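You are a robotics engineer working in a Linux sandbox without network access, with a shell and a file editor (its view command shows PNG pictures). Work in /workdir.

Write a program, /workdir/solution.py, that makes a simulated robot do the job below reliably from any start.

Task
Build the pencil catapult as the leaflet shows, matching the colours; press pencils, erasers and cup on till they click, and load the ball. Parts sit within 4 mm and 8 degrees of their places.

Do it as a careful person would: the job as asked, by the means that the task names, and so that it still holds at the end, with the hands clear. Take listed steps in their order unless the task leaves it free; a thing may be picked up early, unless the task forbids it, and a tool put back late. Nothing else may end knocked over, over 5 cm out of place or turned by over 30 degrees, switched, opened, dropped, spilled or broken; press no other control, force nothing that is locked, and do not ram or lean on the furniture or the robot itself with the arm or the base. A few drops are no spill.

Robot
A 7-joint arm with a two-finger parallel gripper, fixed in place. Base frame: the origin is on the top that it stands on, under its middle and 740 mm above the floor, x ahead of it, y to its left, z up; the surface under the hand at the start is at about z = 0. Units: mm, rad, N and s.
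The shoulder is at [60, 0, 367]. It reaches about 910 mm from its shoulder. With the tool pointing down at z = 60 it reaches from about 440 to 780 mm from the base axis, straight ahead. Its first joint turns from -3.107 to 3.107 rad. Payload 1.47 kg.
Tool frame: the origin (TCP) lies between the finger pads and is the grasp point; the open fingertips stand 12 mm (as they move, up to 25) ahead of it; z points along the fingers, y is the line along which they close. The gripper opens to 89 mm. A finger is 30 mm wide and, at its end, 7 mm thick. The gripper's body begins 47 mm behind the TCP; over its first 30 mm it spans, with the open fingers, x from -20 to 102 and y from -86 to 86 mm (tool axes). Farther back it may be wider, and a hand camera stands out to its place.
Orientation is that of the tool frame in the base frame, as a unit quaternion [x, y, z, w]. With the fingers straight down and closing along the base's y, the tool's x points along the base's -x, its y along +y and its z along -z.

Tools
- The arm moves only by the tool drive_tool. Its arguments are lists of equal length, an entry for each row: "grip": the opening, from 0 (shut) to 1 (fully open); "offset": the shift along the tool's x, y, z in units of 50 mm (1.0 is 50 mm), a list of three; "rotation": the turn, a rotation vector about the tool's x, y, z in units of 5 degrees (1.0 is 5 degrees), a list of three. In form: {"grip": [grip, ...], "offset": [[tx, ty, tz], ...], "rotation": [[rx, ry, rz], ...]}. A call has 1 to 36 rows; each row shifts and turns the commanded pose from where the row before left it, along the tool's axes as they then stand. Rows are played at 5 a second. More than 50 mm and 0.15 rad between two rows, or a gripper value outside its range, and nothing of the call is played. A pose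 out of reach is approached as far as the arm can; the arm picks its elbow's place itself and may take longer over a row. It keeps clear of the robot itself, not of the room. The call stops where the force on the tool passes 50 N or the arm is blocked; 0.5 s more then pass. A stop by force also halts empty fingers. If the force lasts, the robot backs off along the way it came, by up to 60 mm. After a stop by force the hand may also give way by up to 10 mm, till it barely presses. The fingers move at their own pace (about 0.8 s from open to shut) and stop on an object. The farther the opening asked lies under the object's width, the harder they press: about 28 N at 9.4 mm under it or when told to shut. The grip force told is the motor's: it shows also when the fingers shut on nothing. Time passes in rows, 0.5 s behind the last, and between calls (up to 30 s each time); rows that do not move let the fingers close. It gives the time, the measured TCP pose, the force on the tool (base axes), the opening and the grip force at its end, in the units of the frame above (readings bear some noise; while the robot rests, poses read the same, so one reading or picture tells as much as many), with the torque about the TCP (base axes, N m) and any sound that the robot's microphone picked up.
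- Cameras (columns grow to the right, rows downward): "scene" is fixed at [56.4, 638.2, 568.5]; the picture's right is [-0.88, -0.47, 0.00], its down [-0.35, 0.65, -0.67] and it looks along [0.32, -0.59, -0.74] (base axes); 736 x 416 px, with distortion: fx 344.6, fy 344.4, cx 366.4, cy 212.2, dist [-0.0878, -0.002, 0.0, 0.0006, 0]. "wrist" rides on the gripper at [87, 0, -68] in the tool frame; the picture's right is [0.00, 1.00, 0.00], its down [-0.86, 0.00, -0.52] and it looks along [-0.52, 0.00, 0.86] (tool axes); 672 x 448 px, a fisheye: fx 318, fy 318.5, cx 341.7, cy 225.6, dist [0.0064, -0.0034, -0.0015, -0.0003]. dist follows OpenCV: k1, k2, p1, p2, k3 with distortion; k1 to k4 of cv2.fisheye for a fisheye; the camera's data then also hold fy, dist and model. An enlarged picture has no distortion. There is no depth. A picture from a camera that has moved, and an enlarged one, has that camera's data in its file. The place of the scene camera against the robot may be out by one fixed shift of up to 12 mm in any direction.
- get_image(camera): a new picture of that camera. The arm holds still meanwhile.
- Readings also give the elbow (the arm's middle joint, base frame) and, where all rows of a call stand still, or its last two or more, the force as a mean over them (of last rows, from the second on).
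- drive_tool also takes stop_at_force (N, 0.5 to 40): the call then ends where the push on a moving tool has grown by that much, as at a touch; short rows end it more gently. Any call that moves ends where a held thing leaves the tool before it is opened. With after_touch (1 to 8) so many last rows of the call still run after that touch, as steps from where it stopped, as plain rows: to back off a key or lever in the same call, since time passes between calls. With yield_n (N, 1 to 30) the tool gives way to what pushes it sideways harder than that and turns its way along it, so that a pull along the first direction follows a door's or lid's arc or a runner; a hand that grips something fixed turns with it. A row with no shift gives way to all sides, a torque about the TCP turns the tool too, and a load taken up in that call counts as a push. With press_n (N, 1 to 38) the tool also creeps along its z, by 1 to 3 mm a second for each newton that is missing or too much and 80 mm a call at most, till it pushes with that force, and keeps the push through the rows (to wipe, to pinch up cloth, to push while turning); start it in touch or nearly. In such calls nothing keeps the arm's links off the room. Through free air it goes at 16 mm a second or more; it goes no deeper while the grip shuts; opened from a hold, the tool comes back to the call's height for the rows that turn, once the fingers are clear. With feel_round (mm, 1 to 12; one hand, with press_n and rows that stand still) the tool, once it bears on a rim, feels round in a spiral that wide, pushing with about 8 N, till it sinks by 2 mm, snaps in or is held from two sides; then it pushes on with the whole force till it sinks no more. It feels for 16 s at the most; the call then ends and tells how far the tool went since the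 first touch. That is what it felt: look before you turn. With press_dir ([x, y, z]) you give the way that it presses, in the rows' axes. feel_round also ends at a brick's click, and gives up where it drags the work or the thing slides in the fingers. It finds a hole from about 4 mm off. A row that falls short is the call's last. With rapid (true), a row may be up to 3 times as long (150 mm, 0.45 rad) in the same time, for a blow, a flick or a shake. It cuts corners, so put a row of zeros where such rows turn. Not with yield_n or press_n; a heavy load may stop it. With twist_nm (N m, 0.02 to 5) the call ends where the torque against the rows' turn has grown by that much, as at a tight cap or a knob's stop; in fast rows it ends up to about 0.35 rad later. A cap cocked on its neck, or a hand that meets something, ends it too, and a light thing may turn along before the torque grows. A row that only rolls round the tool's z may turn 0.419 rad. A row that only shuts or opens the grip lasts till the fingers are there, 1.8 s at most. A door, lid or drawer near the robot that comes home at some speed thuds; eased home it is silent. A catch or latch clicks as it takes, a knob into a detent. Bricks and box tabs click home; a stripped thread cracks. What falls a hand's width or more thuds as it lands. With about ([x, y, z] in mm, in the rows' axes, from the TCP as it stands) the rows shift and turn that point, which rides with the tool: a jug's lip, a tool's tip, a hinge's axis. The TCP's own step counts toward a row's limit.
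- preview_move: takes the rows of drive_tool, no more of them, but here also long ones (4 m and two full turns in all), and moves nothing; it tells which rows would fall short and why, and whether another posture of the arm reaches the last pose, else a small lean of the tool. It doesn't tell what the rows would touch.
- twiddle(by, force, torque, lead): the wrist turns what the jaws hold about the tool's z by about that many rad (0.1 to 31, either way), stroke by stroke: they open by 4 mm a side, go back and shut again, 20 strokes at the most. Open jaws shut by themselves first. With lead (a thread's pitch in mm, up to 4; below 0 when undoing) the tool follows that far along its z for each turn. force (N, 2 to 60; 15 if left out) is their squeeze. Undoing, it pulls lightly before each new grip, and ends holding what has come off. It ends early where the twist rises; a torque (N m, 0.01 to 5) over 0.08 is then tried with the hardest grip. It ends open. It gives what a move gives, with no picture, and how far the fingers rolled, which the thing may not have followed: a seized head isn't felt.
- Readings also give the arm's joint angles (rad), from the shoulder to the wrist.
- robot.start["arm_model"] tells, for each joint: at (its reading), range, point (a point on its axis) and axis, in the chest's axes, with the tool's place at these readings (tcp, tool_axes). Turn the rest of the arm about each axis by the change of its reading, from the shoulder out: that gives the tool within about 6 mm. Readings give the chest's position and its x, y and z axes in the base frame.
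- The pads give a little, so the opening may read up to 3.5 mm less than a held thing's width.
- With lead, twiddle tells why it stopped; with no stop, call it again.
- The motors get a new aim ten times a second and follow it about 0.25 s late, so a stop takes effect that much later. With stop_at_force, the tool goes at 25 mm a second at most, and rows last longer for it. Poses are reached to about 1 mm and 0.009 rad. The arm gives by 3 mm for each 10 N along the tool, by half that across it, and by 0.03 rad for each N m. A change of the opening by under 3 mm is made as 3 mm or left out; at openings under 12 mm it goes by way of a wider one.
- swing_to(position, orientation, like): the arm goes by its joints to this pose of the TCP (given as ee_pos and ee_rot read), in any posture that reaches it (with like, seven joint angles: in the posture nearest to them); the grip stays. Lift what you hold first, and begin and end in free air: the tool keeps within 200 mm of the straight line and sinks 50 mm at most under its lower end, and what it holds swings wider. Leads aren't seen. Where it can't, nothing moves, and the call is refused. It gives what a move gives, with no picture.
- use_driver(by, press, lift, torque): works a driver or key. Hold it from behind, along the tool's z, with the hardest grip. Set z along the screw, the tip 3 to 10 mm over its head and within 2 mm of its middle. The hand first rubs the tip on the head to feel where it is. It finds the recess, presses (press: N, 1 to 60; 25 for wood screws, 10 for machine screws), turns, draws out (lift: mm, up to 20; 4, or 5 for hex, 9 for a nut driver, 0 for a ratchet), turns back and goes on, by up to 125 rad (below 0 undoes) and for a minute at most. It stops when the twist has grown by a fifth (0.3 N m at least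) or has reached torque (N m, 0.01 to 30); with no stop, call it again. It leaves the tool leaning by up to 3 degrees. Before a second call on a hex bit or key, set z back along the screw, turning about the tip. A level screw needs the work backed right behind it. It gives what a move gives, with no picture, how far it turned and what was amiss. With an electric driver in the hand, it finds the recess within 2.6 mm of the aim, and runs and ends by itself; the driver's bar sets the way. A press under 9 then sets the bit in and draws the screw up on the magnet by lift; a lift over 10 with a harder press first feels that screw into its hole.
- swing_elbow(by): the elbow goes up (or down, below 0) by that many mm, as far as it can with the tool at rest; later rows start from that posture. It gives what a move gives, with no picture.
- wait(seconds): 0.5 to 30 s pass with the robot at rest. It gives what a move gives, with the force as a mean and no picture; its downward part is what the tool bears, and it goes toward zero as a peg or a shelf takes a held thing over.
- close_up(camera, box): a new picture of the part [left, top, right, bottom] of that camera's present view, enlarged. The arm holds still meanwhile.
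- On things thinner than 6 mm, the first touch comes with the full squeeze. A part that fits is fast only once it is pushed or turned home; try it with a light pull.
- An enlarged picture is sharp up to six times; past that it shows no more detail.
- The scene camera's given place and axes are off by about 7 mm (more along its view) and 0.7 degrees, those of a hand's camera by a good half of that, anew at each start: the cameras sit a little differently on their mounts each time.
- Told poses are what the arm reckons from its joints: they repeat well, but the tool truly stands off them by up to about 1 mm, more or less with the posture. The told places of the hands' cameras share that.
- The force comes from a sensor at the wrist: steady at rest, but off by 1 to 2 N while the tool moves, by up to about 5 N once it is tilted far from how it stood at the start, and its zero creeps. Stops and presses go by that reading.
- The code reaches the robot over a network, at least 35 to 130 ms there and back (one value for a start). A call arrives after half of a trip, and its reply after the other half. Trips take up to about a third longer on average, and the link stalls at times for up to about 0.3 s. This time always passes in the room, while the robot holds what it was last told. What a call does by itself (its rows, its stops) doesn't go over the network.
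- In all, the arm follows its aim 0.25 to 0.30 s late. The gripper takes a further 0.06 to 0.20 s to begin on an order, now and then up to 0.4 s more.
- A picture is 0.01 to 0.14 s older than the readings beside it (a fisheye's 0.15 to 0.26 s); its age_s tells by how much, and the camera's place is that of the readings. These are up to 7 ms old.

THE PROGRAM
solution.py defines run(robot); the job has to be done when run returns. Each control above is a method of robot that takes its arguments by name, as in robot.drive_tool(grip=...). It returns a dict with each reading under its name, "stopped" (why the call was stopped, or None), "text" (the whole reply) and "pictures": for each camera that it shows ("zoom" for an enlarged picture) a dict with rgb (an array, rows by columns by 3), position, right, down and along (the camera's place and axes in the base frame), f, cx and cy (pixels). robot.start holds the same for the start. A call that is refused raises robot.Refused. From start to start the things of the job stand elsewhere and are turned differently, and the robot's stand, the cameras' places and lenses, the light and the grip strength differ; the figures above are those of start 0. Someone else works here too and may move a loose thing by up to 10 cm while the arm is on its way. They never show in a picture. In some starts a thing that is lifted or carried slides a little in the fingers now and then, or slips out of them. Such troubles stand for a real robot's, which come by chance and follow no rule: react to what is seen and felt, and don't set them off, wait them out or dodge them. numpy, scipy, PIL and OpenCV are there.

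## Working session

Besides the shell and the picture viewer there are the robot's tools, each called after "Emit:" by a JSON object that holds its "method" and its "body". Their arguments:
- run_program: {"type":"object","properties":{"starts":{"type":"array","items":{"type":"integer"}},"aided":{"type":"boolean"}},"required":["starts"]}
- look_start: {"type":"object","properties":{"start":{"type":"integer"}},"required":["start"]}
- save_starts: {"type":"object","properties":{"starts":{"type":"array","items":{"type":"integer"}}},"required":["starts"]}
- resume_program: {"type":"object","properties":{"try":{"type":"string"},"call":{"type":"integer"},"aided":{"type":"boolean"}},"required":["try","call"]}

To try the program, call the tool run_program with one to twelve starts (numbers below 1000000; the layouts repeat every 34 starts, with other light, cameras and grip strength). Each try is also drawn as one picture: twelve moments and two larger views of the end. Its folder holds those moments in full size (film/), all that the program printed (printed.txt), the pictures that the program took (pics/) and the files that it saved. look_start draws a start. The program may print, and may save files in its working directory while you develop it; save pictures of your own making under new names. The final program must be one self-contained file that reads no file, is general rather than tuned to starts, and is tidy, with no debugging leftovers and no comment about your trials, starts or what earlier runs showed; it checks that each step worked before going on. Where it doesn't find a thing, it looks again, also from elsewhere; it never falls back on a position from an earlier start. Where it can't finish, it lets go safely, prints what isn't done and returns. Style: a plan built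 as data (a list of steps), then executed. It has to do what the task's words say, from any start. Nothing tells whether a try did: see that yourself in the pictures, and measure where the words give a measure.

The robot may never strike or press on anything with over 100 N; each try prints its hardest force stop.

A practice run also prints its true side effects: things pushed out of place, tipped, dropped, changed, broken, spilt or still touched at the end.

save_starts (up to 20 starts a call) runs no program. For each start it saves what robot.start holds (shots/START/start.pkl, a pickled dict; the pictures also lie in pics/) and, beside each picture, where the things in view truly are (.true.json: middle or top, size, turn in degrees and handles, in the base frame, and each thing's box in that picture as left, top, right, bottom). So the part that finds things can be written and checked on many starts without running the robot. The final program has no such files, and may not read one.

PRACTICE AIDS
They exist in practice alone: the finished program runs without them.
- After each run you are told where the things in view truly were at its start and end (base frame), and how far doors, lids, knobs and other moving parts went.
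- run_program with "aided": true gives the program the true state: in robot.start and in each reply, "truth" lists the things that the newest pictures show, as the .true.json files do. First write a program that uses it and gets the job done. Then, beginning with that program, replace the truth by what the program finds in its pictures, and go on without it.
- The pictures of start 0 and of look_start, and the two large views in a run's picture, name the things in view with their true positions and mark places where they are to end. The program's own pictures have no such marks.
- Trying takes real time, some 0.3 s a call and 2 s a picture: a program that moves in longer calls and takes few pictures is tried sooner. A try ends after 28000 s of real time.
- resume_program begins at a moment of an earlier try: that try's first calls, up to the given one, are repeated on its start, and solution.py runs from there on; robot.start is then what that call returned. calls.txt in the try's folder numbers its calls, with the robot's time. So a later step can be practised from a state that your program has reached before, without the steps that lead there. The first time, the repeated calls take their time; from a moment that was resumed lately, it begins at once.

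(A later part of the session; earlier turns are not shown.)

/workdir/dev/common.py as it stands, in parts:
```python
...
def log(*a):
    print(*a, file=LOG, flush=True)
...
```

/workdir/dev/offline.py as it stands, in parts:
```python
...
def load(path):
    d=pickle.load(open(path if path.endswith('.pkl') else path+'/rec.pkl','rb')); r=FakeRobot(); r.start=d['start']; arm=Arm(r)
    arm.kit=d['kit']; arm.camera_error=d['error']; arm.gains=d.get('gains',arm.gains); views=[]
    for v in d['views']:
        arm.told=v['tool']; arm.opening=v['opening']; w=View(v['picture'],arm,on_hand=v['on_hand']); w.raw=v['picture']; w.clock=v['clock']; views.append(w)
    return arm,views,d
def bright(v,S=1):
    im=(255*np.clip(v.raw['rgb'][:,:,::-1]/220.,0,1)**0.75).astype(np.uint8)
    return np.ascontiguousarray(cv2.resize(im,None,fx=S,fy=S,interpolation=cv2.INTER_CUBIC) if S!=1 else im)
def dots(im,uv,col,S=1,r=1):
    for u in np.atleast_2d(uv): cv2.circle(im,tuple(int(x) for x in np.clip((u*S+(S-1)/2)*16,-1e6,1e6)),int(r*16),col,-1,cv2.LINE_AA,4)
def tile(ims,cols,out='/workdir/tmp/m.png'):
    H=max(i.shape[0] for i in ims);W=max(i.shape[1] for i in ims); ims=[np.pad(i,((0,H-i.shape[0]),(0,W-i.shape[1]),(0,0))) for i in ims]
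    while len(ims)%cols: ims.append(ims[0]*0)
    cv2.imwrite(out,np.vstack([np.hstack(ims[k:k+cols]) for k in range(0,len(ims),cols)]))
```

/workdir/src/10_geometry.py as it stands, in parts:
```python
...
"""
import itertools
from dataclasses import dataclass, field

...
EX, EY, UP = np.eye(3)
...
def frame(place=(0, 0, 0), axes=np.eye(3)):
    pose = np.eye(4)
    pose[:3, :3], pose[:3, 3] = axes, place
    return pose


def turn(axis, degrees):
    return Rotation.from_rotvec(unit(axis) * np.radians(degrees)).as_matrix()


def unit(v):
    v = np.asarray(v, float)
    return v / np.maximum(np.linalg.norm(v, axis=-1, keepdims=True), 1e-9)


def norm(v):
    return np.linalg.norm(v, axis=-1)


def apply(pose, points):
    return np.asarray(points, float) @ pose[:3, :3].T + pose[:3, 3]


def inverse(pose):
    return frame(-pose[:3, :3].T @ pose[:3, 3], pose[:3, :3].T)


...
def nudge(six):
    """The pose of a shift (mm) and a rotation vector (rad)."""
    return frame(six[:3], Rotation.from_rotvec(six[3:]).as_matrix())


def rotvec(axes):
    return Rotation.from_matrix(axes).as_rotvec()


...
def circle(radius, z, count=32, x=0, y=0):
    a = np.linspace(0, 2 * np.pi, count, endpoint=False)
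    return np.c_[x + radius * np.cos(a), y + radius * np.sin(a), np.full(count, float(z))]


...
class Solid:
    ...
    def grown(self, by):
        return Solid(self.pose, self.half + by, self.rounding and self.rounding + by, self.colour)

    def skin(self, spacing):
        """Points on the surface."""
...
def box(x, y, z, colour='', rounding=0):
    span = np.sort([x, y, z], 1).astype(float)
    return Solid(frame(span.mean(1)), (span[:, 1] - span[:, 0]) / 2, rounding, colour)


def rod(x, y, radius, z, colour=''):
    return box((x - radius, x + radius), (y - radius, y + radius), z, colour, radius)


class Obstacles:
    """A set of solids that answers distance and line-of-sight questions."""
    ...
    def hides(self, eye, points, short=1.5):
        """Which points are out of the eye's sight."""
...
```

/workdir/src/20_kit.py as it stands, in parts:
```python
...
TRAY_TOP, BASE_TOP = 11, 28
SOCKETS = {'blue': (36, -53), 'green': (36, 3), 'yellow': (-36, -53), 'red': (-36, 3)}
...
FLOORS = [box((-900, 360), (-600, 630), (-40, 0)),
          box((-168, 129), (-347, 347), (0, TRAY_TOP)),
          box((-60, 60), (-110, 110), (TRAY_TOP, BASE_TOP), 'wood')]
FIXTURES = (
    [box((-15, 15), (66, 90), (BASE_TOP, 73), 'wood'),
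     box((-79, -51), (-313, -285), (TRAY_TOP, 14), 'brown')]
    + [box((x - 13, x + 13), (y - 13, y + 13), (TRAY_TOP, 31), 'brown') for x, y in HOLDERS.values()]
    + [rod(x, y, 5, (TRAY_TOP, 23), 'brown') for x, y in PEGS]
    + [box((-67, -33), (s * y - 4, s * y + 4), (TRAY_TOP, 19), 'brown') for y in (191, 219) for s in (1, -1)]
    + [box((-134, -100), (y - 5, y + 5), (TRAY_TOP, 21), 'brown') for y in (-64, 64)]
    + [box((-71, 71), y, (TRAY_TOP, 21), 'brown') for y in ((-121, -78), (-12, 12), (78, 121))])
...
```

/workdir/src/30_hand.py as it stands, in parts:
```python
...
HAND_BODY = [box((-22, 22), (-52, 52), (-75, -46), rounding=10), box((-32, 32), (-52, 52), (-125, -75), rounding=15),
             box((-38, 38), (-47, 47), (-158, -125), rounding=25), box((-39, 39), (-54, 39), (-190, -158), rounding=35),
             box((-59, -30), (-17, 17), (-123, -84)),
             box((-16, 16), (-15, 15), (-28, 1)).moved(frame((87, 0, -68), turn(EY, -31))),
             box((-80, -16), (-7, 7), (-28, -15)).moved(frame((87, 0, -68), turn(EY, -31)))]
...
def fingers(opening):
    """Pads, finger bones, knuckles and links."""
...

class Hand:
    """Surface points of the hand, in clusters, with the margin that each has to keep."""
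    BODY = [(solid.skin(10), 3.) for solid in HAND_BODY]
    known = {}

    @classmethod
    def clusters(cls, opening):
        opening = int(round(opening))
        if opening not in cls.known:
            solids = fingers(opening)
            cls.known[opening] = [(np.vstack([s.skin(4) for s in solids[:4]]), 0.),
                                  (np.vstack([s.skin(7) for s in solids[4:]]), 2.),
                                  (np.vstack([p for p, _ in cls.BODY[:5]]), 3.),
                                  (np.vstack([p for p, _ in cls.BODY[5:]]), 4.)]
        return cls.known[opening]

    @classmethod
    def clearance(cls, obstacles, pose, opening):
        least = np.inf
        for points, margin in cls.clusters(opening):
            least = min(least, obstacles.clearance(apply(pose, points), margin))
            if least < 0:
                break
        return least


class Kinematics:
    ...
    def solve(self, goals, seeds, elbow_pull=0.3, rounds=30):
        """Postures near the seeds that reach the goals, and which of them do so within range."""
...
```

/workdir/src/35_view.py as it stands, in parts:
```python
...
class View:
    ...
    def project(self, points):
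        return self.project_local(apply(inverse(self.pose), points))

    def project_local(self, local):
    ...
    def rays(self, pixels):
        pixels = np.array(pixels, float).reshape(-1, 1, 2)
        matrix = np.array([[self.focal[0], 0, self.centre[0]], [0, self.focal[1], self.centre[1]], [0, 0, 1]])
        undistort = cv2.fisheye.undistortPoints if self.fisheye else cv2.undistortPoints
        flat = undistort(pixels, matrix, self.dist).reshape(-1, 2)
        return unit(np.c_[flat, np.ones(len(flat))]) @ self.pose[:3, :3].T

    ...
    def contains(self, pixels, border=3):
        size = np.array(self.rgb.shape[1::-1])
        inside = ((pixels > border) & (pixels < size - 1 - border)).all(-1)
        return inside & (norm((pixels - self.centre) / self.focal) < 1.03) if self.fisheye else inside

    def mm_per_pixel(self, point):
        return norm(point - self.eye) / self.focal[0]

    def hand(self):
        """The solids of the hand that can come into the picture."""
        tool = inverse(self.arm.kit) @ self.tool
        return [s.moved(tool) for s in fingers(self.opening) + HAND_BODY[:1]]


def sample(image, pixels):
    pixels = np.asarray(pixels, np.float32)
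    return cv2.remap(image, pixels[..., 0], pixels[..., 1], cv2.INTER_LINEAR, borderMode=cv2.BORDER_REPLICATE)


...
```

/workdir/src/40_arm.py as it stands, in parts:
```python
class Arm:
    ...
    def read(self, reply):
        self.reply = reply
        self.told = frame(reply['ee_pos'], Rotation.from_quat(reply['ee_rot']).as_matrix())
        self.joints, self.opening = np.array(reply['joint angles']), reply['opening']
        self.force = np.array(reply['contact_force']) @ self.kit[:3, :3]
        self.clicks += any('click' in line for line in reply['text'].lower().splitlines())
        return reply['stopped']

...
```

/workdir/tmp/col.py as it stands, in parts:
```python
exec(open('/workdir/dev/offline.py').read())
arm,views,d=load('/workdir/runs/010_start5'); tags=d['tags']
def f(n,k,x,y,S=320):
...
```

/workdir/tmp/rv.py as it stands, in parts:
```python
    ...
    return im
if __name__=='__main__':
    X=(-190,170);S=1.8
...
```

```bash
cd /workdir && cat > src/25_shapes.py <<'EOF'
# -------------------------------------------------------------------------------------- the parts

@dataclass
class Shape:
    """A kind of part, upright in its own frame.

    hulls: convex pieces (corners, colour); rims: circles on level faces (x, y, z, radius, which way
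    the face looks, colour), the radius being below 0 for a hole; solids: what it takes up.
    """
    name: str
    colour: str
    hulls: list
    rims: list
    solids: list

    @property
    def corners(self):
        return np.vstack([corners for corners, _ in self.hulls])

    @property
    def middle(self):
        return (self.corners.min(0) + self.corners.max(0)) / 2


def turned(*profile, y=0):
    return np.vstack([circle(radius, z, y=y) for radius, z in profile])


def slab(x, y, z):
    return np.array(list(itertools.product(x, y, z)), float)


def pencil(colour, r=5.3, a=86, b=97, rb=2.2, rc=0.8, h=104):
    hulls = [(turned((r, 0), (r, a)), colour), (turned((r - 0.4, a), (rb, b)), 'cork'),
             (turned((rb, b), (rc, h)), colour)]
    return Shape('pencil', colour, hulls, [], [rod(0, 0, 5.4, (0, 90)), rod(0, 0, 3, (90, 104))])


def eraser(colour, r=8, a=28, rb=4, h=37, bore=5.3):
    return Shape('eraser', colour, [(turned((r, 0), (r, a), (rb, h)), colour)], [(0, 0, 0, -bore, -1, colour)],
                 [rod(0, 0, 8, (0, 30)), rod(0, 0, 5.5, (30, 37))])


def tube(r=8.5, h=36):
    return Shape('tube', 'black', [(turned((r, 0), (r, h)), 'black')], [], [rod(0, 0, 8.5, (0, 36))])


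def bar(name, colour, h, w=11, l=43, hole=6.5):
    holes = [(0, y, z, -hole, side, colour) for y in (-28, 28) for z, side in ((0, -1), (h, 1))]
    return Shape(name, colour, [(slab((-w, w), (-l, l), (0, h)), colour)], holes, [box((-11, 11), (-43, 43), (0, h))])


def throwing_arm(w=9, y0=-75, y1=124, z0=-4.5, z1=4.5, hx=24, hy=9, hz=9, ar=3.6, al=52, by=-64, br=11, bz=7.5, py=113, pr=3.5, pz=10):
    axle = turned((ar, -al), (ar, al)) @ turn(EY, 90).T
    hulls = [(slab((-w, w), (y0, y1), (z0, z1)), 'wood'), (slab((-hx, hx), (-hy, hy), (-hz, hz)), 'wood'),
             (axle, 'yellow'), (turned((br, z1), (br, bz), y=by), 'red')]
    solids = [box((-w, w), (y0, y1), (z0, z1)), box((-hx, hx), (-hy, hy), (-hz, hz)), box((-al, al), (-ar, ar), (-ar, ar)),
              rod(0, by, br, (z1, bz)), rod(0, py, pr, (z1, pz))]
    return Shape('throwing arm', 'wood', hulls, [(0, by, bz, br, 1, 'red')], solids)


def cup(r=16, h=22, bore=13):
    return Shape('cup', 'orange', [(turned((r, 0), (r, h)), 'orange')], [(0, 0, h, -bore, 1, 'orange')], [rod(0, 0, 16, (0, 22))])


def ball(r=11):
    a = np.linspace(0, np.pi, 13)
    return Shape('ball', 'cork', [(turned(*zip(r * np.sin(a), 11 - r * np.cos(a))), 'cork')], [],
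                 [rod(0, 0, 7, (0.5, 21.5)), rod(0, 0, 11, (5, 17))])


EOF
cat > src/37_fit.py <<'EOF'
# ------------------------------------------------------------------ fitting shapes to the pictures

# The ranges of log(red / green), log(blue / green) and log(brightness / that of the base's top).
COLOURS = {'red': ((0.5, 9), (-0.45, 0.3), (-2.6, 9)), 'green': ((-9, -0.5), (-1.3, -0.18), (-2.6, 9)),
           'blue': ((-9, -0.1), (0.36, 9), (-2.6, 9)), 'yellow': ((-0.12, 0.24), (-9, -0.66), (-2.2, 9)),
           'orange': ((0.33, 0.9), (-9, -0.5), (-2.2, 9)), 'cork': ((0.09, 0.22), (-0.55, -0.3), (-1.5, 0.2)),
           'wood': ((-0.05, 0.14), (-0.4, -0.12), (-1.4, 0.5)), 'white': ((-0.15, -0.04), (-0.08, 0.08), (-0.7, 0.8)),
           'black': ((-0.35, 0.2), (-0.35, 0.2), (-9, -1.6))}


def tones(rgb):
    """Two hues and the brightness, as logarithms, of white-balanced colours."""
    logs = np.log(rgb + 4)
    return np.stack([logs[..., 0] - logs[..., 1], logs[..., 2] - logs[..., 1], logs.mean(-1) - np.log(140)], -1)


def likeness(tone, ranges):
    outside = np.maximum(np.maximum(ranges[..., 0] - tone, tone - ranges[..., 1]), 0)
    soft = np.array([0.05, 0.07, 0.35]) + 0.25 * np.clip(abs(ranges).min(-1), 0, 0.5) * [1, 1, 0]
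    return np.exp(-0.5 * ((outside / soft) ** 2).sum(-1))


def outline(shape, pose, view, screens):
    """The visible edges of a shape: points (its frame), outward normals in the picture, colour ranges."""
    to_camera = inverse(view.pose) @ pose
    eye = inverse(to_camera)[:3, 3]

    def flat(points):
        local = apply(to_camera, points)
        return local[:, :2] / np.maximum(local[:, 2:], 5)

    loops = [corners[cv2.convexHull(flat(corners).astype(np.float32), returnPoints=False)[:, 0]]
             for corners, _ in shape.hulls]
    curves = [(loop, colour) for loop, (_, colour) in zip(loops, shape.hulls)]
    for x, y, z, radius, side, colour in shape.rims:
        if unit(eye - (x, y, z))[2] * side > 0.25:
            curves.append((circle(abs(radius), z, x=x, y=y)[::int(-side * np.sign(radius))], colour))
    points, ways, ranges = [], [], []
    for k, (loop, colour) in enumerate(curves):
        sides = np.roll(loop, -1, 0) - loop
        run = np.r_[0, np.cumsum(norm(flat(loop + sides) - flat(loop)))] * norm(eye - loop.mean(0))
        count = int(np.clip(run[-1] / 2.2, 8, 90))
        index, share = np.divmod(np.interp((np.arange(count) + 0.5) / count * run[-1], run, range(len(run))), 1)
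        found = loop[index.astype(int)] + share[:, None] * sides[index.astype(int)]
        free = np.ones(count, bool)
        for other in (loops[:k] + loops[k + 1:] if k < len(loops) else ()):
            way, off = unit(flat(np.roll(other, -1, 0)) - flat(other)), flat(found)[:, None] - flat(other)
            free &= (way[:, 0] * off[..., 1] - way[:, 1] * off[..., 0]).min(1) < -0.7 / norm(eye)
        points.append(found[free])
        ways.append(unit(sides[index.astype(int)][free]))
        ranges.append(np.tile(COLOURS[colour], (free.sum(), 1, 1)))
    points, ways, ranges = np.vstack(points), np.vstack(ways), np.vstack(ranges)
    pixels = view.project_local(apply(to_camera, points))
    normals = unit(view.project_local(apply(to_camera, points + 0.1 * ways)) - pixels)[:, ::-1] * [1, -1]
    seen = view.contains(pixels) & (apply(to_camera, points)[:, 2] > 10)
    seen &= ~view.screened(apply(pose, points), screens)
    return points[seen], normals[seen], ranges[seen]


def edge_scores(view, pixels, normals, ranges, span):
    """Offsets along the normals (pixels), and how much each looks like the part's edge (0 to 1)."""
    step = max(0.5, span / 16)
    reach, gap = int(max(span / step, 4)), int(np.ceil(1.4 / step))
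    offsets = np.arange(-reach - gap, reach + gap + 1) * step
    tone = tones(sample(view.rgb, pixels[:, None] + offsets[:, None] * normals[:, None]) * view.arm.gains)
    like = likeness(tone, ranges[:, None])
    level = np.exp(tone[..., 2:] / 2)
    look = np.concatenate([tone[..., :2] * level * 1.3, level * 1.4], -1)
    inner, outer = slice(0, -2 * gap), slice(2 * gap, None)
    contrast = norm(look[:, inner] - look[:, outer])
    scores = contrast ** 2 / (contrast ** 2 + 0.1 ** 2) * like[:, inner] * (1 - 0.6 * like[:, outer])
    sharp = norm(np.gradient(look, axis=1))[:, gap:-gap] * 2 * gap
    peaks = cv2.dilate(sharp, np.ones((1, 2 * gap + 1)))
    return offsets[gap:-gap], scores * (sharp / (peaks + 1e-9)) ** 3


@dataclass
class Fit:
    pose: np.ndarray
    support: float
    count: int


def fit_shape(shape, pose, views, screens, spans=(8, 4, 2, 1), freedom=(10, 10, 3, 8, 8, 15), axes=np.eye(3)):
    """Draws a shape's outline onto the edges in the views, looking within spans (mm) one after another.

    freedom: how far it is likely to be off along (mm) and about (degrees) the given axes.
    """
    pivot, start, state = frame(apply(pose, shape.middle), axes), pose, np.zeros(6)
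    freedom = np.array(freedom) * np.repeat([1, np.pi / 180], 3)

    def posed(six):
        return pivot @ nudge(six) @ inverse(pivot) @ start

    support = np.zeros(0)
    for span in spans:
        pose, nudged = posed(state), [posed(state + d) for d in np.eye(6) * 1e-3]
        lines = []
        for view in views:
            points, normals, ranges = outline(shape, pose, view, screens)
            if len(points):
                scale, pixels = view.mm_per_pixel(apply(pose, shape.middle)), view.project(apply(pose, points))
                moved = view.project(np.array([apply(p, points) for p in nudged]))
                offsets, scores = edge_scores(view, pixels, normals, ranges, span / scale)
                lines.append((((moved - pixels) * normals).sum(2).T * 1e3 * scale, offsets * scale, scores, scale))
        if not lines:
            return Fit(pose, 0, 0)
        change = np.zeros(6)
        for width in span * np.array([0.6, 0.5, 0.4, 0.3, 0.25, 0.2]):
            gram, pull = np.diag(freedom ** -2.), -state / freedom ** 2
            for slopes, offsets, scores, scale in lines:
                spread = max(width, 0.8 * scale)
                weights = scores ** 2 * np.exp(-0.5 * ((offsets - (slopes @ change)[:, None]) / spread) ** 2)
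                best = weights.max(1)
                trust = best / (best + 0.1) / (0.3 + spread) ** 2
                gram += slopes.T * trust @ slopes
                pull += slopes.T * trust @ (weights @ offsets / (weights.sum(1) + 1e-12))
            change = np.linalg.solve(gram, pull)
        state += change
        support = np.concatenate([(scores * (abs(offsets - (slopes @ change)[:, None]) < 0.45 + 0.7 * scale)).max(1)
                                  for slopes, offsets, scores, scale in lines])
    return Fit(posed(state), np.minimum(support / 0.5, 1).mean(), len(support))


EOF
python3 - <<'EOF'
import re
s=open('/workdir/src/35_view.py').read()
old=s[s.index('    def hand(self):'):s.index('def sample(')]
new='''    def screened(self, points, screens):
        """Which points lie behind the fingers or the given obstacles."""
        hidden = screens.hides(self.eye, points) if screens else np.zeros(len(points), bool)
        if self.on_hand:
            to_tool = inverse(self.tool) @ self.arm.kit
            hidden |= Hand.screen(self.opening).hides(apply(to_tool, self.eye), apply(to_tool, points), 0)
        return hidden


'''
s=s.replace(old,new); open('/workdir/src/35_view.py','w').write(s)
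s=open('/workdir/src/30_hand.py').read()
old=s[s.index('class Hand:'):s.index('    @classmethod\n    def clearance')]
new='''class Hand:
    """The hand's shape at a given opening."""

    @staticmethod
    @functools.cache
    def clusters(opening):
        """Surface points, in clusters, with the margin that each has to keep."""
        groups = ((fingers(opening)[:4], 4, 0), (fingers(opening)[4:], 7, 2), (HAND_BODY[:5], 10, 3), (HAND_BODY[5:], 10, 4))
        return [(np.vstack([s.skin(spacing) for s in solids]), margin) for solids, spacing, margin in groups]

    @staticmethod
    @functools.cache
    def screen(opening):
        return Obstacles(s.grown(0.6) for s in fingers(opening) + HAND_BODY[:1])

'''
s=s.replace(old,new).replace("in cls.clusters(opening):","in cls.clusters(round(opening)):"); open('/workdir/src/30_hand.py','w').write(s)
s=open('/workdir/src/10_geometry.py').read()
s=s.replace("import itertools\n","import functools\nimport itertools\n"); open('/workdir/src/10_geometry.py','w').write(s)
EOF
cat >> dev/offline.py <<'EOF'

def overlay(v,shape,pose,screens=None,size=400,margin=None):
    pts,nor,rng=outline(shape,pose,v,screens); im=bright(v)
    uv=v.project(apply(pose,pts)) if len(pts) else np.zeros((0,2))
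    c=v.project(apply(pose,shape.corners)); mid=(c.min(0)+c.max(0))/2; half=min(np.ptp(c,axis=0).max()*0.62+(margin or 0),340)
    S=size/(2*half); M=np.array([[S,0,size/2-mid[0]*S],[0,S,size/2-mid[1]*S]])
    im=cv2.warpAffine(im,M,(size,size),flags=cv2.INTER_CUBIC)
    if len(pts):
        sc=v.mm_per_pixel(apply(pose,shape.middle)); off,s=edge_scores(v,uv,nor,rng,1/sc); good=(s*(abs(off*sc)<0.45+0.7*sc)).max(1)
        for p,n,g in zip(uv*S+M[:,2],nor,good):
            dots(im,p,(0,255,0) if g>0.35 else (0,255,255) if g>0.15 else (0,0,255),r=1.2)
    return im
EOF
cat > tmp/dims.py <<'EOF'
exec(open('/workdir/dev/offline.py').read())
import inspect,time
arm,views,d=load('/workdir/runs/010_start5'); tags=d['tags']
def V(*n): return [views[i] for k in n for i in tags[k]]
def dims(make,names,pose,vs,screens=None,fixed={},freedom=(10,10,10,8,8,15),spans=(8,4,2,1)):
    par={k:p.default for k,p in inspect.signature(make).parameters.items() if p.default is not p.empty}; par.update(fixed)
    t=time.time(); f=fit_shape(make(**par),pose,vs,screens,spans,freedom); t=time.time()-t; pose=f.pose
    for span in (3,2,1.5,1,1,0.7):
        sh=make(**par); J=[];R=[];W=[]
        allp=lambda s: np.vstack([s.corners]+[circle(abs(r[3]),r[2],x=r[0],y=r[1]) for r in s.rims])
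        base=allp(sh); dv=[allp(make(**{**par,k:par[k]+0.01}))-base for k in names]
        for v in vs:
            pts,nor,rng=outline(sh,pose,v,screens)
            if not len(pts): continue
            # carry vertex motion to outline points through the edge that each lies on
            D=np.zeros((len(names),len(pts),3))
            for n,p in enumerate(pts):
                dirs=unit(base-p); cs=dirs@dirs.T; dist=norm(base-p); cost=(cs+1)*1e4+dist[:,None]+dist[None]; i,j=np.unravel_index(cost.argmin(),cost.shape); a=dist[j]/(dist[i]+dist[j]+1e-9)
                for m in range(len(names)): D[m,n]=a*dv[m][i]+(1-a)*dv[m][j]
            sc=v.mm_per_pixel(apply(pose,sh.middle)); px=v.project(apply(pose,pts))
            cols=[((v.project(apply(pose@nudge(e*1e-3),pts))-px)*nor).sum(1)*1e3 for e in np.eye(6)]+[((v.project(apply(pose,pts+D[m]))-px)*nor).sum(1)*100 for m in range(len(names))]
            off,s=edge_scores(v,px,nor,rng,span/sc); w=s**3*np.exp(-0.5*(off*sc/(span*0.6))**2)
            J.append(np.array(cols).T*sc); R.append(w@off/(w.sum(1)+1e-12)*sc); W.append(w.max(1)/(w.max(1)+0.05))
        J,R,W=np.vstack(J),np.concatenate(R),np.concatenate(W); fr=np.r_[np.array(freedom)*np.repeat([1,np.pi/180],3),np.full(len(names),1.)]
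        r=least_squares(lambda x: np.r_[(J@x-R)*W,x/fr*0.3],np.zeros(J.shape[1]),loss='cauchy',f_scale=0.3)
        pose=pose@nudge(r.x[:6])
        for k,dx in zip(names,r.x[6:]): par[k]+=dx
    sh=make(**par); g=fit_shape(sh,pose,vs,screens,(1,),freedom)
    print(sh.name,{k:round(float(par[k]),2) for k in names},pose[:3,3],np.degrees(rotvec(pose[:3,:3])),f'support {f.support:.2f}->{g.support:.2f} n={g.count} res={np.median(abs(r.fun)):.2f} t={t:.2f}')
    return sh,pose
ims=[]
def show(r,vs,screens=None):
    for v in vs: ims.append(overlay(v,*r,screens,size=300))
scr=Obstacles(FIXTURES[2:6])
P=functools.partial
if __name__=='__main__':
    r=dims(P(pencil,'red'),['r','a','b','rb','rc','h'],frame((95,180,11)),V('pencil'),scr,freedom=(10,10,.001,2,2,1)); show(r,V('pencil'),scr)
    r=dims(P(pencil,'blue'),['r','a','b','rb','rc','h'],frame((95,240,11)),V('tip','pencil'),scr,freedom=(10,10,.001,2,2,1))
    r=dims(tube,['r','h'],frame((-67,314,11)),V('tube')); show(r,V('tube'))
    r=dims(tube,['r','h'],frame((59,-236,11)),V('tube3'))
    r=dims(cup,['r','h','bore'],frame((57,345,11)),V('cup'),spans=(16,8,4,2,1)); show(r,V('cup'))
    r=dims(ball,['r'],frame((26,-337,11)),V('ball'));
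    r=dims(P(eraser,'red'),['r','a','rb','h','bore'],frame((-90,-251,19),turn(UP,131-90)@turn(EY,90))@frame((0,0,-18)),V('eraser'),freedom=(10,10,10,40,40,40),spans=(12,12,8,4,2,1)); show(r,V('eraser'))
    r=dims(P(bar,'block','wood'),['h','w','l','hole'],frame((25,205,11)),V('block'),fixed=dict(h=18)); show(r,V('block'))
    r=dims(P(bar,'keeper','white'),['h','w','l','hole'],frame((-50,205,19)),V('keeper'),fixed=dict(h=9))
    tile(ims,4)
EOF
python3 tmp/dims.py
```

```text
pencil {'r': 5.34, 'a': 87.73, 'b': 97.11, 'rb': 2.77, 'rc': 1.14, 'h': 102.99} [ 95.72 180.56  11.  ] [ 0.   -0.28 37.26] support 0.94->0.97 n=210 res=0.10 t=0.03
pencil {'r': 5.41, 'a': 87.87, 'b': 97.36, 'rb': 2.51, 'rc': 1.04, 'h': 103.26} [ 95.22 239.87  11.  ] [-0.15 -0.01  0.13] support 0.93->0.99 n=283 res=0.13 t=0.05
tube {'r': 8.85, 'h': 35.44} [-67.09 313.13  11.05] [-0.25  0.84 -8.59] support 0.66->0.70 n=179 res=0.06 t=0.01
tube {'r': 8.86, 'h': 35.64} [  58.5  -236.14   10.97] [ 0.14 -0.06  9.82] support 0.64->0.71 n=191 res=0.03 t=0.02
cup {'r': 15.89, 'h': 20.09, 'bore': 13.49} [ 48.06 348.94  10.93] [ 1.7  -0.21 -4.56] support 0.68->0.83 n=389 res=0.10 t=0.03
ball {'r': 11.45} [  25.73 -337.4    11.16] [-3.38  0.29 -9.66] support 0.70->0.90 n=148 res=0.09 t=0.02
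eraser {'r': 8.5, 'a': 28.52, 'rb': 4.01, 'h': 36.53, 'bore': 5.76} [ -77.3  -264.58   18.91] [-74.01 -51.8    9.83] support 0.76->0.92 n=228 res=0.06 t=0.02
block {'h': 17.35, 'w': 10.99, 'l': 42.81, 'hole': 6.05} [ 25.06 204.83  10.89] [-0.04 -0.15  0.01] support 0.85->0.91 n=487 res=0.14 t=0.03
keeper {'h': 7.99, 'w': 11.04, 'l': 42.94, 'hole': 6.16} [-49.54 204.76  19.16] [-0.16 -0.88  0.01] support 0.89->0.95 n=490 res=0.12 t=0.03
```

View /workdir/tmp/m.png

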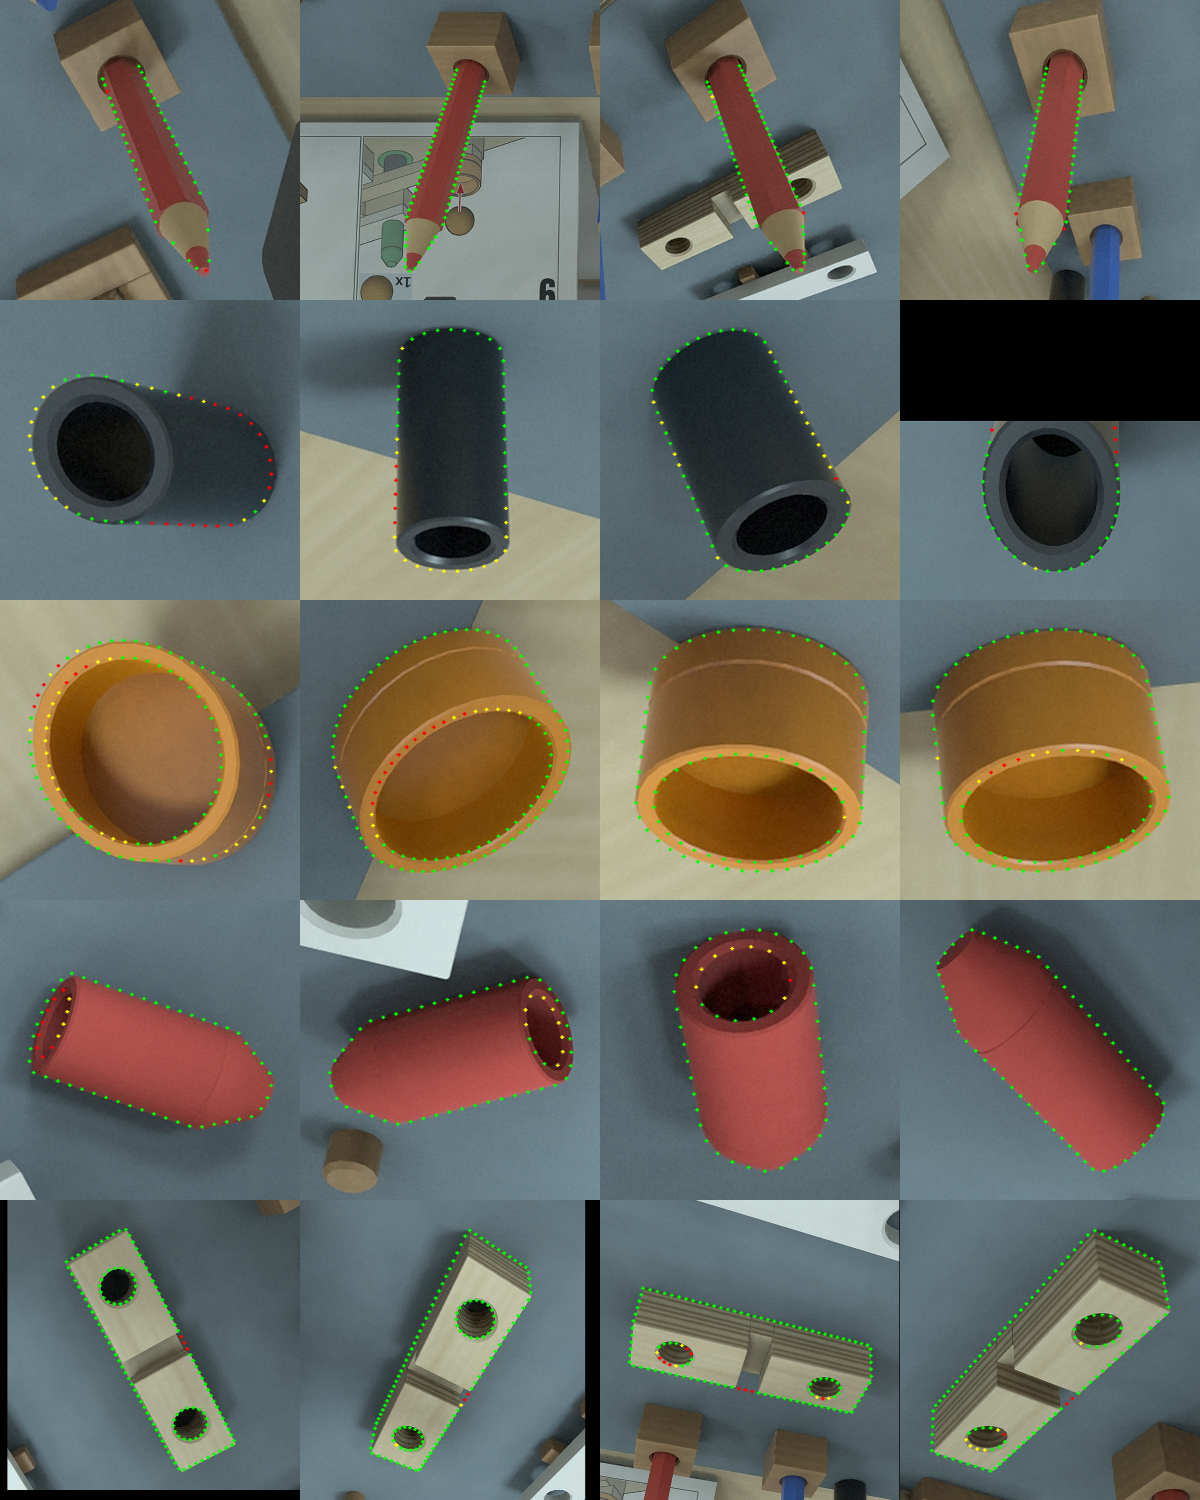

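```bash
cd /workdir && cat > tmp/dims2.py <<'EOF'
__name__='x'
exec(open('/workdir/tmp/dims.py').read())
vs=V('hub','peg','button')
r=dims(throwing_arm,['w','y0','y1','z0','z1','hx','hy','hz','ar','al','by','br','bz'],frame((-117,-20,30)),vs); show(r,V('hub'))
armpose=r[1]
def peg(py=113,pr=3.5,pz=10,z1=4.5): return Shape('peg','cork',[(turned((pr,z1),(pr,pz-0.7),(pr-0.7,pz),y=py),'cork')],[],[])
COLOURS['cork']=((0.04, 0.22), (-0.55, -0.24), (-1.9, 0.2))
r=dims(peg,['py','pr','pz'],armpose,V('peg'),freedom=(.2,4,.01,.01,.01,.01),spans=(6,4,2,1)); show(r,V('peg'))
def bx(x=15,y=12,h=45,colour='wood'): return Shape('box',colour,[(slab((-x,x),(-y,y),(0,h)),colour)],[],[])
def tri(name,pts,S=400):
    A=np.zeros((3,3));b=np.zeros(3)
    for k,x,y in pts:
        v=views[tags[name][k]]; ray=v.rays([(x%S*672/S,y%S*672/S)])[0]; M=np.eye(3)-np.outer(ray,ray); A+=M; b+=M@v.eye
    return np.linalg.solve(A,b)
for k in range(4):
    v=views[tags['post'][k]]; print('eye',v.eye)
print(tri('post',[(1,462,258),(2,1081,299)]),tri('post',[(1,558,236),(3,1352,355)]))
r=dims(bx,['x','y','h'],frame((0,90,28)),V('post'),freedom=(10,10,.01,.01,.01,.01),spans=(12,8,4,2,1)); show(r,V('post'))
r=dims(bx,['x','y','h'],frame((95,180,11)),V('pencil'),fixed=dict(x=13,y=13,h=20,colour='cork'),freedom=(10,10,.01,.01,.01,.01))
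r=dims(bx,['x','y','h'],frame((0,0,11)),V('base'),fixed=dict(x=60,y=110,h=17),freedom=(10,10,.01,.01,.01,.01))
def rd(r=5,h=12): return Shape('rod','cork',[(turned((r,0),(r,h-1),(r-1,h)),'cork')],[],[])
r=dims(rd,['r','h'],frame((30,-300,11)),V('ball'),freedom=(10,10,.01,.01,.01,.01))
r=dims(rd,['r','h'],frame((85,300,11)),V('cup'),freedom=(10,10,.01,.01,.01,.01))
r=dims(bx,['x','y','h'],frame((-117,64,11)),V('peg'),Obstacles(s.moved(armpose) for s in throwing_arm().solids),fixed=dict(x=17,y=5,h=14,colour='cork'),freedom=(10,10,.01,.01,.01,.01))
def notched(n=4.5,d=9,h=17.5): return Shape('block','wood',[(slab((-11,11),(n,43),(0,h)),'wood'),(slab((-11,11),(-43,-n),(0,h)),'wood'),(slab((-11,11),(-43,43),(0,h-d)),'wood')],[(0,y,h,-6.1,1,'wood') for y in (-28,28)],[])
r=dims(notched,['n','d','h'],frame((25,205,11)),V('block')); show(r,V('block'))
r=dims(cup,['r','h','bore'],frame((47,349,11)),V('cup'),fixed=dict(h=20),spans=(4,4,2,1)); show(r,V('cup'))
tile(ims,4)
EOF
python3 tmp/dims2.py
```

```text
throwing arm {'w': 7.98, 'y0': -74.62, 'y1': 123.33, 'z0': -4.01, 'z1': 4.65, 'hx': 22.81, 'hy': 8.69, 'hz': 6.08, 'ar': 3.7, 'al': 50.52, 'by': -63.28, 'br': 11.08, 'bz': 8.1} [-116.67  -19.93   27.73] [-0.01  0.    0.03] support 0.58->0.94 n=1038 res=0.11 t=0.11
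peg {'py': 112.96, 'pr': 2.89, 'pz': 11.4} [-116.77  -23.53   27.73] [-0.01  0.    0.03] support 0.41->0.66 n=52 res=0.05 t=0.01
eye [-16.16  38.5  231.56]
eye [131.69 -37.1  168.88]
eye [ -23.06 -127.16  169.48]
eye [ 70.   131.46 169.19]
[-13.6  127.79  52.59] [-0.28 79.59 72.24]
box {'x': 15.81, 'y': 10.64, 'h': 43.86} [-0.33 84.56 28.  ] [-0.  0.  0.] support 0.32->0.59 n=301 res=0.04 t=0.02
box {'x': 12.78, 'y': 12.73, 'h': 19.24} [ 95.22 180.13  10.99] [ 0.  0. -0.] support 0.75->0.88 n=248 res=0.06 t=0.02
box {'x': 59.96, 'y': 109.68, 'h': 17.31} [ 0.08 -0.12 11.01] [-0.01  0.   -0.01] support 0.77->0.78 n=336 res=0.09 t=0.02
rod {'r': 4.97, 'h': 11.95} [  29.72 -299.87   11.  ] [ 0. -0. -0.] support 0.99->0.99 n=68 res=0.06 t=0.01
rod {'r': 4.98, 'h': 11.56} [ 84.91 299.63  11.  ] [-0.  0.  0.] support 1.00->0.98 n=40 res=0.09 t=0.01
box {'x': 14.7, 'y': 4.91, 'h': 11.89} [-116.75   64.63   11.  ] [-0.    0.   -0.01] support 0.50->0.98 n=79 res=0.12 t=0.01
block {'n': 4.26, 'd': 8.99, 'h': 17.47} [ 25.09 204.78  10.73] [-0.11 -0.24 -0.05] support 0.90->0.91 n=349 res=0.13 t=0.03
cup {'r': 15.9, 'h': 20.07, 'bore': 13.49} [ 48.06 348.96  10.94] [ 1.8  -0.18 -3.79] support 0.81->0.82 n=389 res=0.10 t=0.02
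```

View /workdir/tmp/m.png

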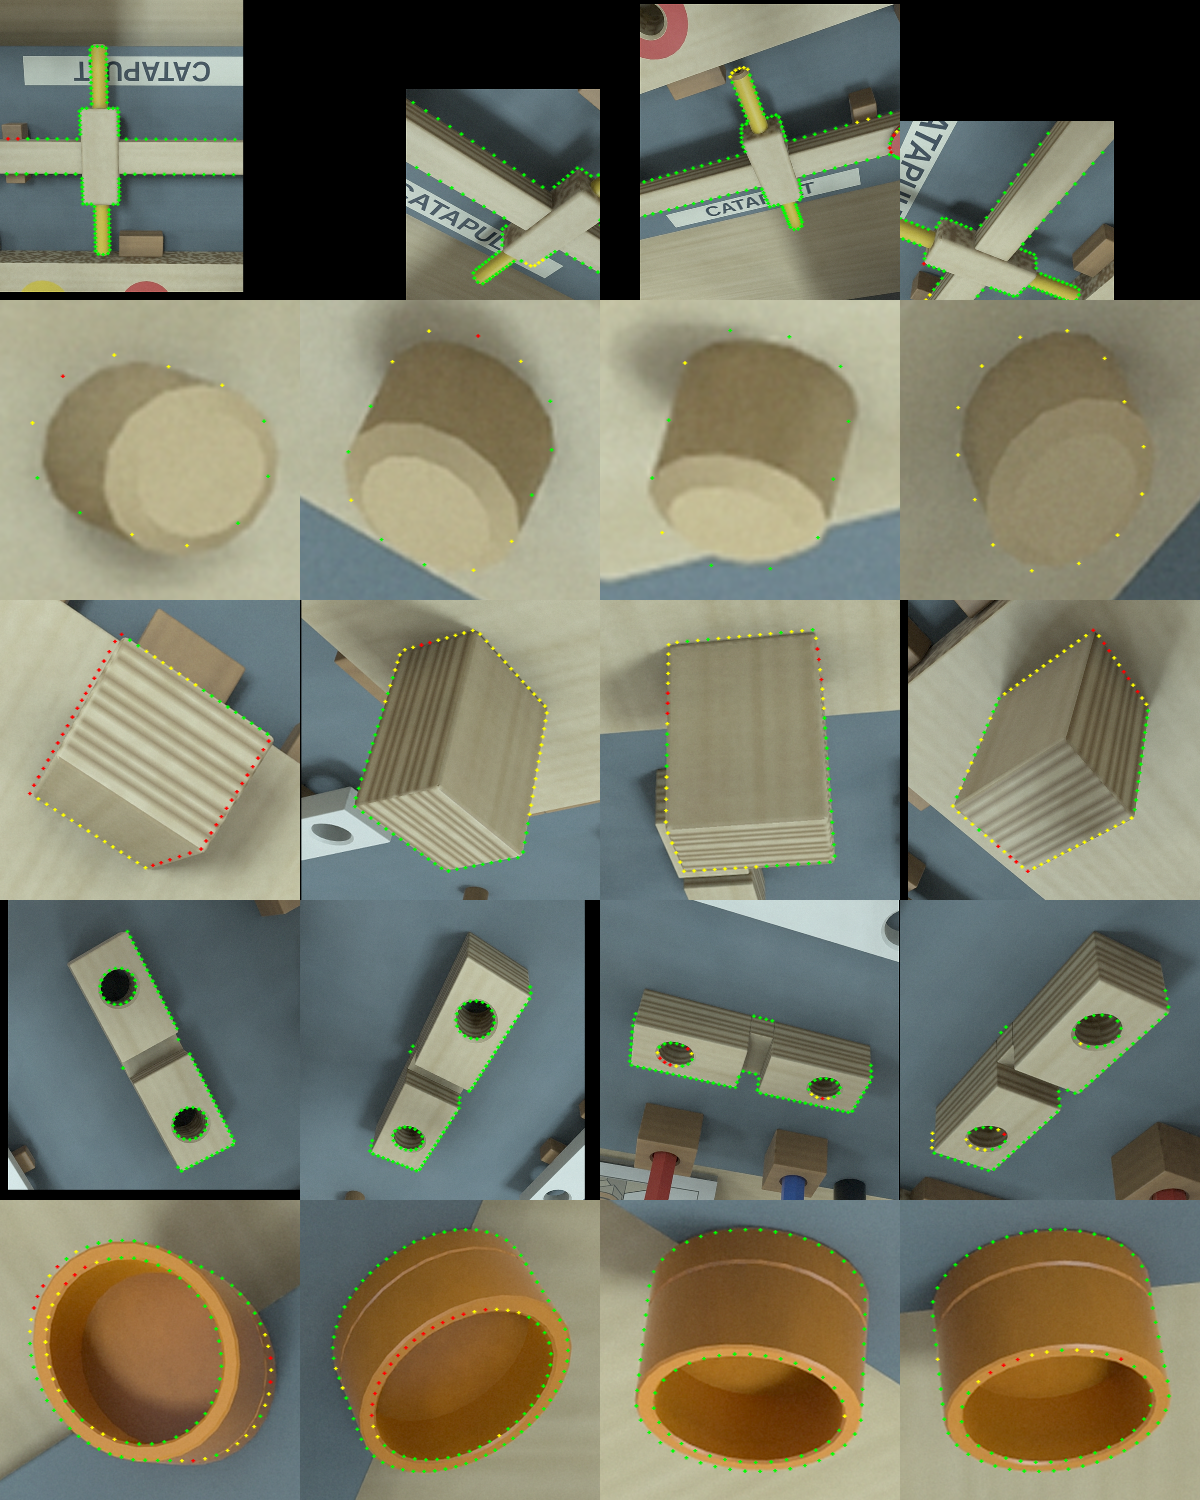

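```bash
cd /workdir
cat > src/25_shapes.py <<'EOF'
# -------------------------------------------------------------------------------------- the parts

@dataclass(eq=False)
class Shape:
    """A kind of part, upright in its own frame.

    hulls: its convex pieces, as (corners, colour). rims: circles on its level faces, as (x, y, z,
    radius, which way the face looks, colour); a hole's radius is below 0. solids: the room it takes.
    width: across its y, where it is gripped. core: a box in its x and z that the pads can bear on.
    """
    name: str
    colour: str
    hulls: list
    rims: list
    solids: list
    width: float
    core: tuple
    spins: int = 24
    reversible: bool = False

    def __post_init__(self):
        self.corners = np.vstack([corners for corners, _ in self.hulls])
        self.middle = (self.corners.min(0) + self.corners.max(0)) / 2
        self.skin = np.vstack([solid.skin(4) for solid in self.solids])
        self.round = self.spins > 2

    def symmetries(self):
        """The motions that leave it looking the same."""
        flips = [np.eye(3), turn(EY, 180)][:1 + self.reversible]
        turns = [turn(UP, 360 * k / self.spins) @ flip for k in range(self.spins) for flip in flips]
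        return [frame(self.middle - axes @ self.middle, axes) for axes in turns]


def turned(*profile, x=0):
    return np.vstack([circle(radius, z, x=x) for radius, z in profile])


def slab(x, y, z):
    return np.array(list(itertools.product(x, y, z)), float)


def pencil(colour):
    hulls = [(turned((5.35, 0), (5.35, 87.8)), colour), (turned((5, 87.8), (2.6, 97.2)), 'cork'),
             (turned((2.6, 97.2), (1.1, 103.2)), colour)]
    solids = [rod(0, 0, 5.4, (0, 92)), rod(0, 0, 3.8, (92, 98)), rod(0, 0, 2.2, (98, 103.5))]
    return Shape(f'{colour} pencil', colour, hulls, [], solids, 10.4, ((0, 0), (0, 87)))


def eraser(colour):
    hulls = [(turned((8.45, 0), (8.45, 28.5), (4, 36.5)), colour)]
    solids = [rod(0, 0, 8.3, (0, 31)), rod(0, 0, 6, (31, 36.5))]
    return Shape(f'{colour} eraser', colour, hulls, [(0, 0, 0, -5.8, -1, colour)], solids, 16.4, ((0, 0), (0, 28)))


def bar(name, colour, height, hulls, reversible):
    holes = [(x, 0, z, -6.1, side, colour) for x in (-28, 28) for z, side in ((0, -1), (height, 1))]
    return Shape(name, colour, [(slab(x, (-11, 11), z), colour) for x, z in hulls], holes,
                 [box((-43, 43), (-11, 11), (0, height))], 22, ((-20, 20), (0, height)), 2, reversible)


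def throwing_arm():
    beam, hub = ((-74.6, 123.3), (-8, 8), (-4.2, 4.6)), ((-8.7, 8.7), (-22.8, 22.8), (-6.1, 6.1))
    hulls = [(slab(*beam), 'wood'), (slab(*hub), 'wood'), (turned((11.1, 4.6), (11.1, 8.1), x=-63.3), 'red'),
             (turned((3.7, -50.5), (3.7, 50.5)) @ turn(EX, 90).T, 'yellow')]
    solids = [box(*beam), box(*hub), box((-3.7, 3.7), (-52, 52), (-3.7, 3.7)),
              rod(-63.3, 0, 11.1, (4.6, 8.1)), rod(ARM_PEG[0], 0, 3.1, (4.6, 11.4))]
    return Shape('throwing arm', 'wood', hulls, [(-63.3, 0, 8.1, 11.1, 1, 'red')], solids, 16, ((12, 70), (-4, 4.5)), 1)


ARM_PEG = np.array([109.4, 0, 4.6])
PENCIL, ERASER = ({colour: make(colour) for colour in SOCKETS} for make in (pencil, eraser))
TUBE = Shape('tube', 'black', [(turned((8.85, 0), (8.85, 35.6)), 'black')], [], [rod(0, 0, 8.8, (0, 35.6))],
             17.4, ((0, 0), (0, 35.6)), reversible=True)
BLOCK = bar('block', 'wood', 17.5, [((-43, -4.3), (0, 17.5)), ((4.3, 43), (0, 17.5)), ((-4.3, 4.3), (0, 8.5))], False)
KEEPER = bar('keeper', 'white', 8, [((-43, 43), (0, 8))], True)
THROWER = throwing_arm()
CUP = Shape('cup', 'orange', [(turned((15.9, 0), (15.9, 20)), 'orange')], [(0, 0, 20, -13.5, 1, 'orange')],
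            [rod(0, 0, 16, (0, 20))], 31.8, ((0, 0), (0, 20)))
BALL = Shape('ball', 'cork', [(turned(*[(11.3 * np.sin(a), -11.3 * np.cos(a)) for a in np.linspace(0, np.pi, 13)]), 'cork')],
             [], [rod(0, 0, 7, (-11, 11)), rod(0, 0, 11, (-6, 6))], 22.4, ((0, 0), (-2, 2)))


@dataclass(eq=False)
class Thing:
    """A part in the room. Its pose is None while its place is not known."""
    shape: Shape
    pose: np.ndarray = None
    last_place: np.ndarray = None
    fitted: bool = False

    @property
    def place(self):
        return self.last_place if self.pose is None else apply(self.pose, self.shape.middle)

    @property
    def solids(self):
        return [] if self.pose is None else [solid.moved(self.pose) for solid in self.shape.solids]

    def lose(self):
        self.last_place, self.pose, self.fitted = self.place, None, False


EOF
python3 - <<'EOF'
s=open('/workdir/src/20_kit.py').read()
s=s.replace("box((-15, 15), (66, 90), (BASE_TOP, 73), 'wood')","box((-16, 16), (74, 95), (BASE_TOP, 72), 'wood')")
s=s.replace("box((-134, -100), (y - 5, y + 5), (TRAY_TOP, 21), 'brown') for y in (-64, 64)","box((-132, -102), (y - 5, y + 5), (TRAY_TOP, 23), 'brown') for y in (-64.5, 64.5)")
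open('/workdir/src/20_kit.py','w').write(s)
EOF
cat > tmp/fix.py <<'EOF'
exec(open('/workdir/dev/offline.py').read())
arm,views,d=load('/workdir/runs/010_start5')
# ortho mosaic at two levels with the fixtures drawn
wide=[v for v in views if v.fisheye][1:]
S=2.2
def ortho(z,xr,yr):
    X,Y=np.meshgrid(np.arange(*xr,1/S),np.arange(*yr,1/S),indexing='ij'); P=np.stack([X,Y,np.full_like(X,z)],-1)
    st=[]
    for v in wide:
        px=v.project(P); im=sample(v.rgb,px); ok=v.contains(px)&(unit(P-v.eye)[...,2]<-0.6); im[~ok]=np.nan; st.append(im)
    im=np.nan_to_num(np.nanmedian(st,0)); im=np.ascontiguousarray((255*np.clip(im[...,::-1]/200,0,1)**.75).astype(np.uint8))
    for s in FIXTURES+FLOORS[1:]:
        c=s.pose[:3,3];h=s.half; cv2.rectangle(im,(int((c[1]-h[1]-yr[0])*S),int((c[0]-h[0]-xr[0])*S)),(int((c[1]+h[1]-yr[0])*S),int((c[0]+h[0]-xr[0])*S)),(0,0,255),1)
    return im
import warnings; warnings.simplefilter('ignore')
cv2.imwrite('/workdir/tmp/m.png',ortho(21,(-180,140),(-360,360)))
EOF
python3 tmp/fix.py
```

```text
(no output)
```

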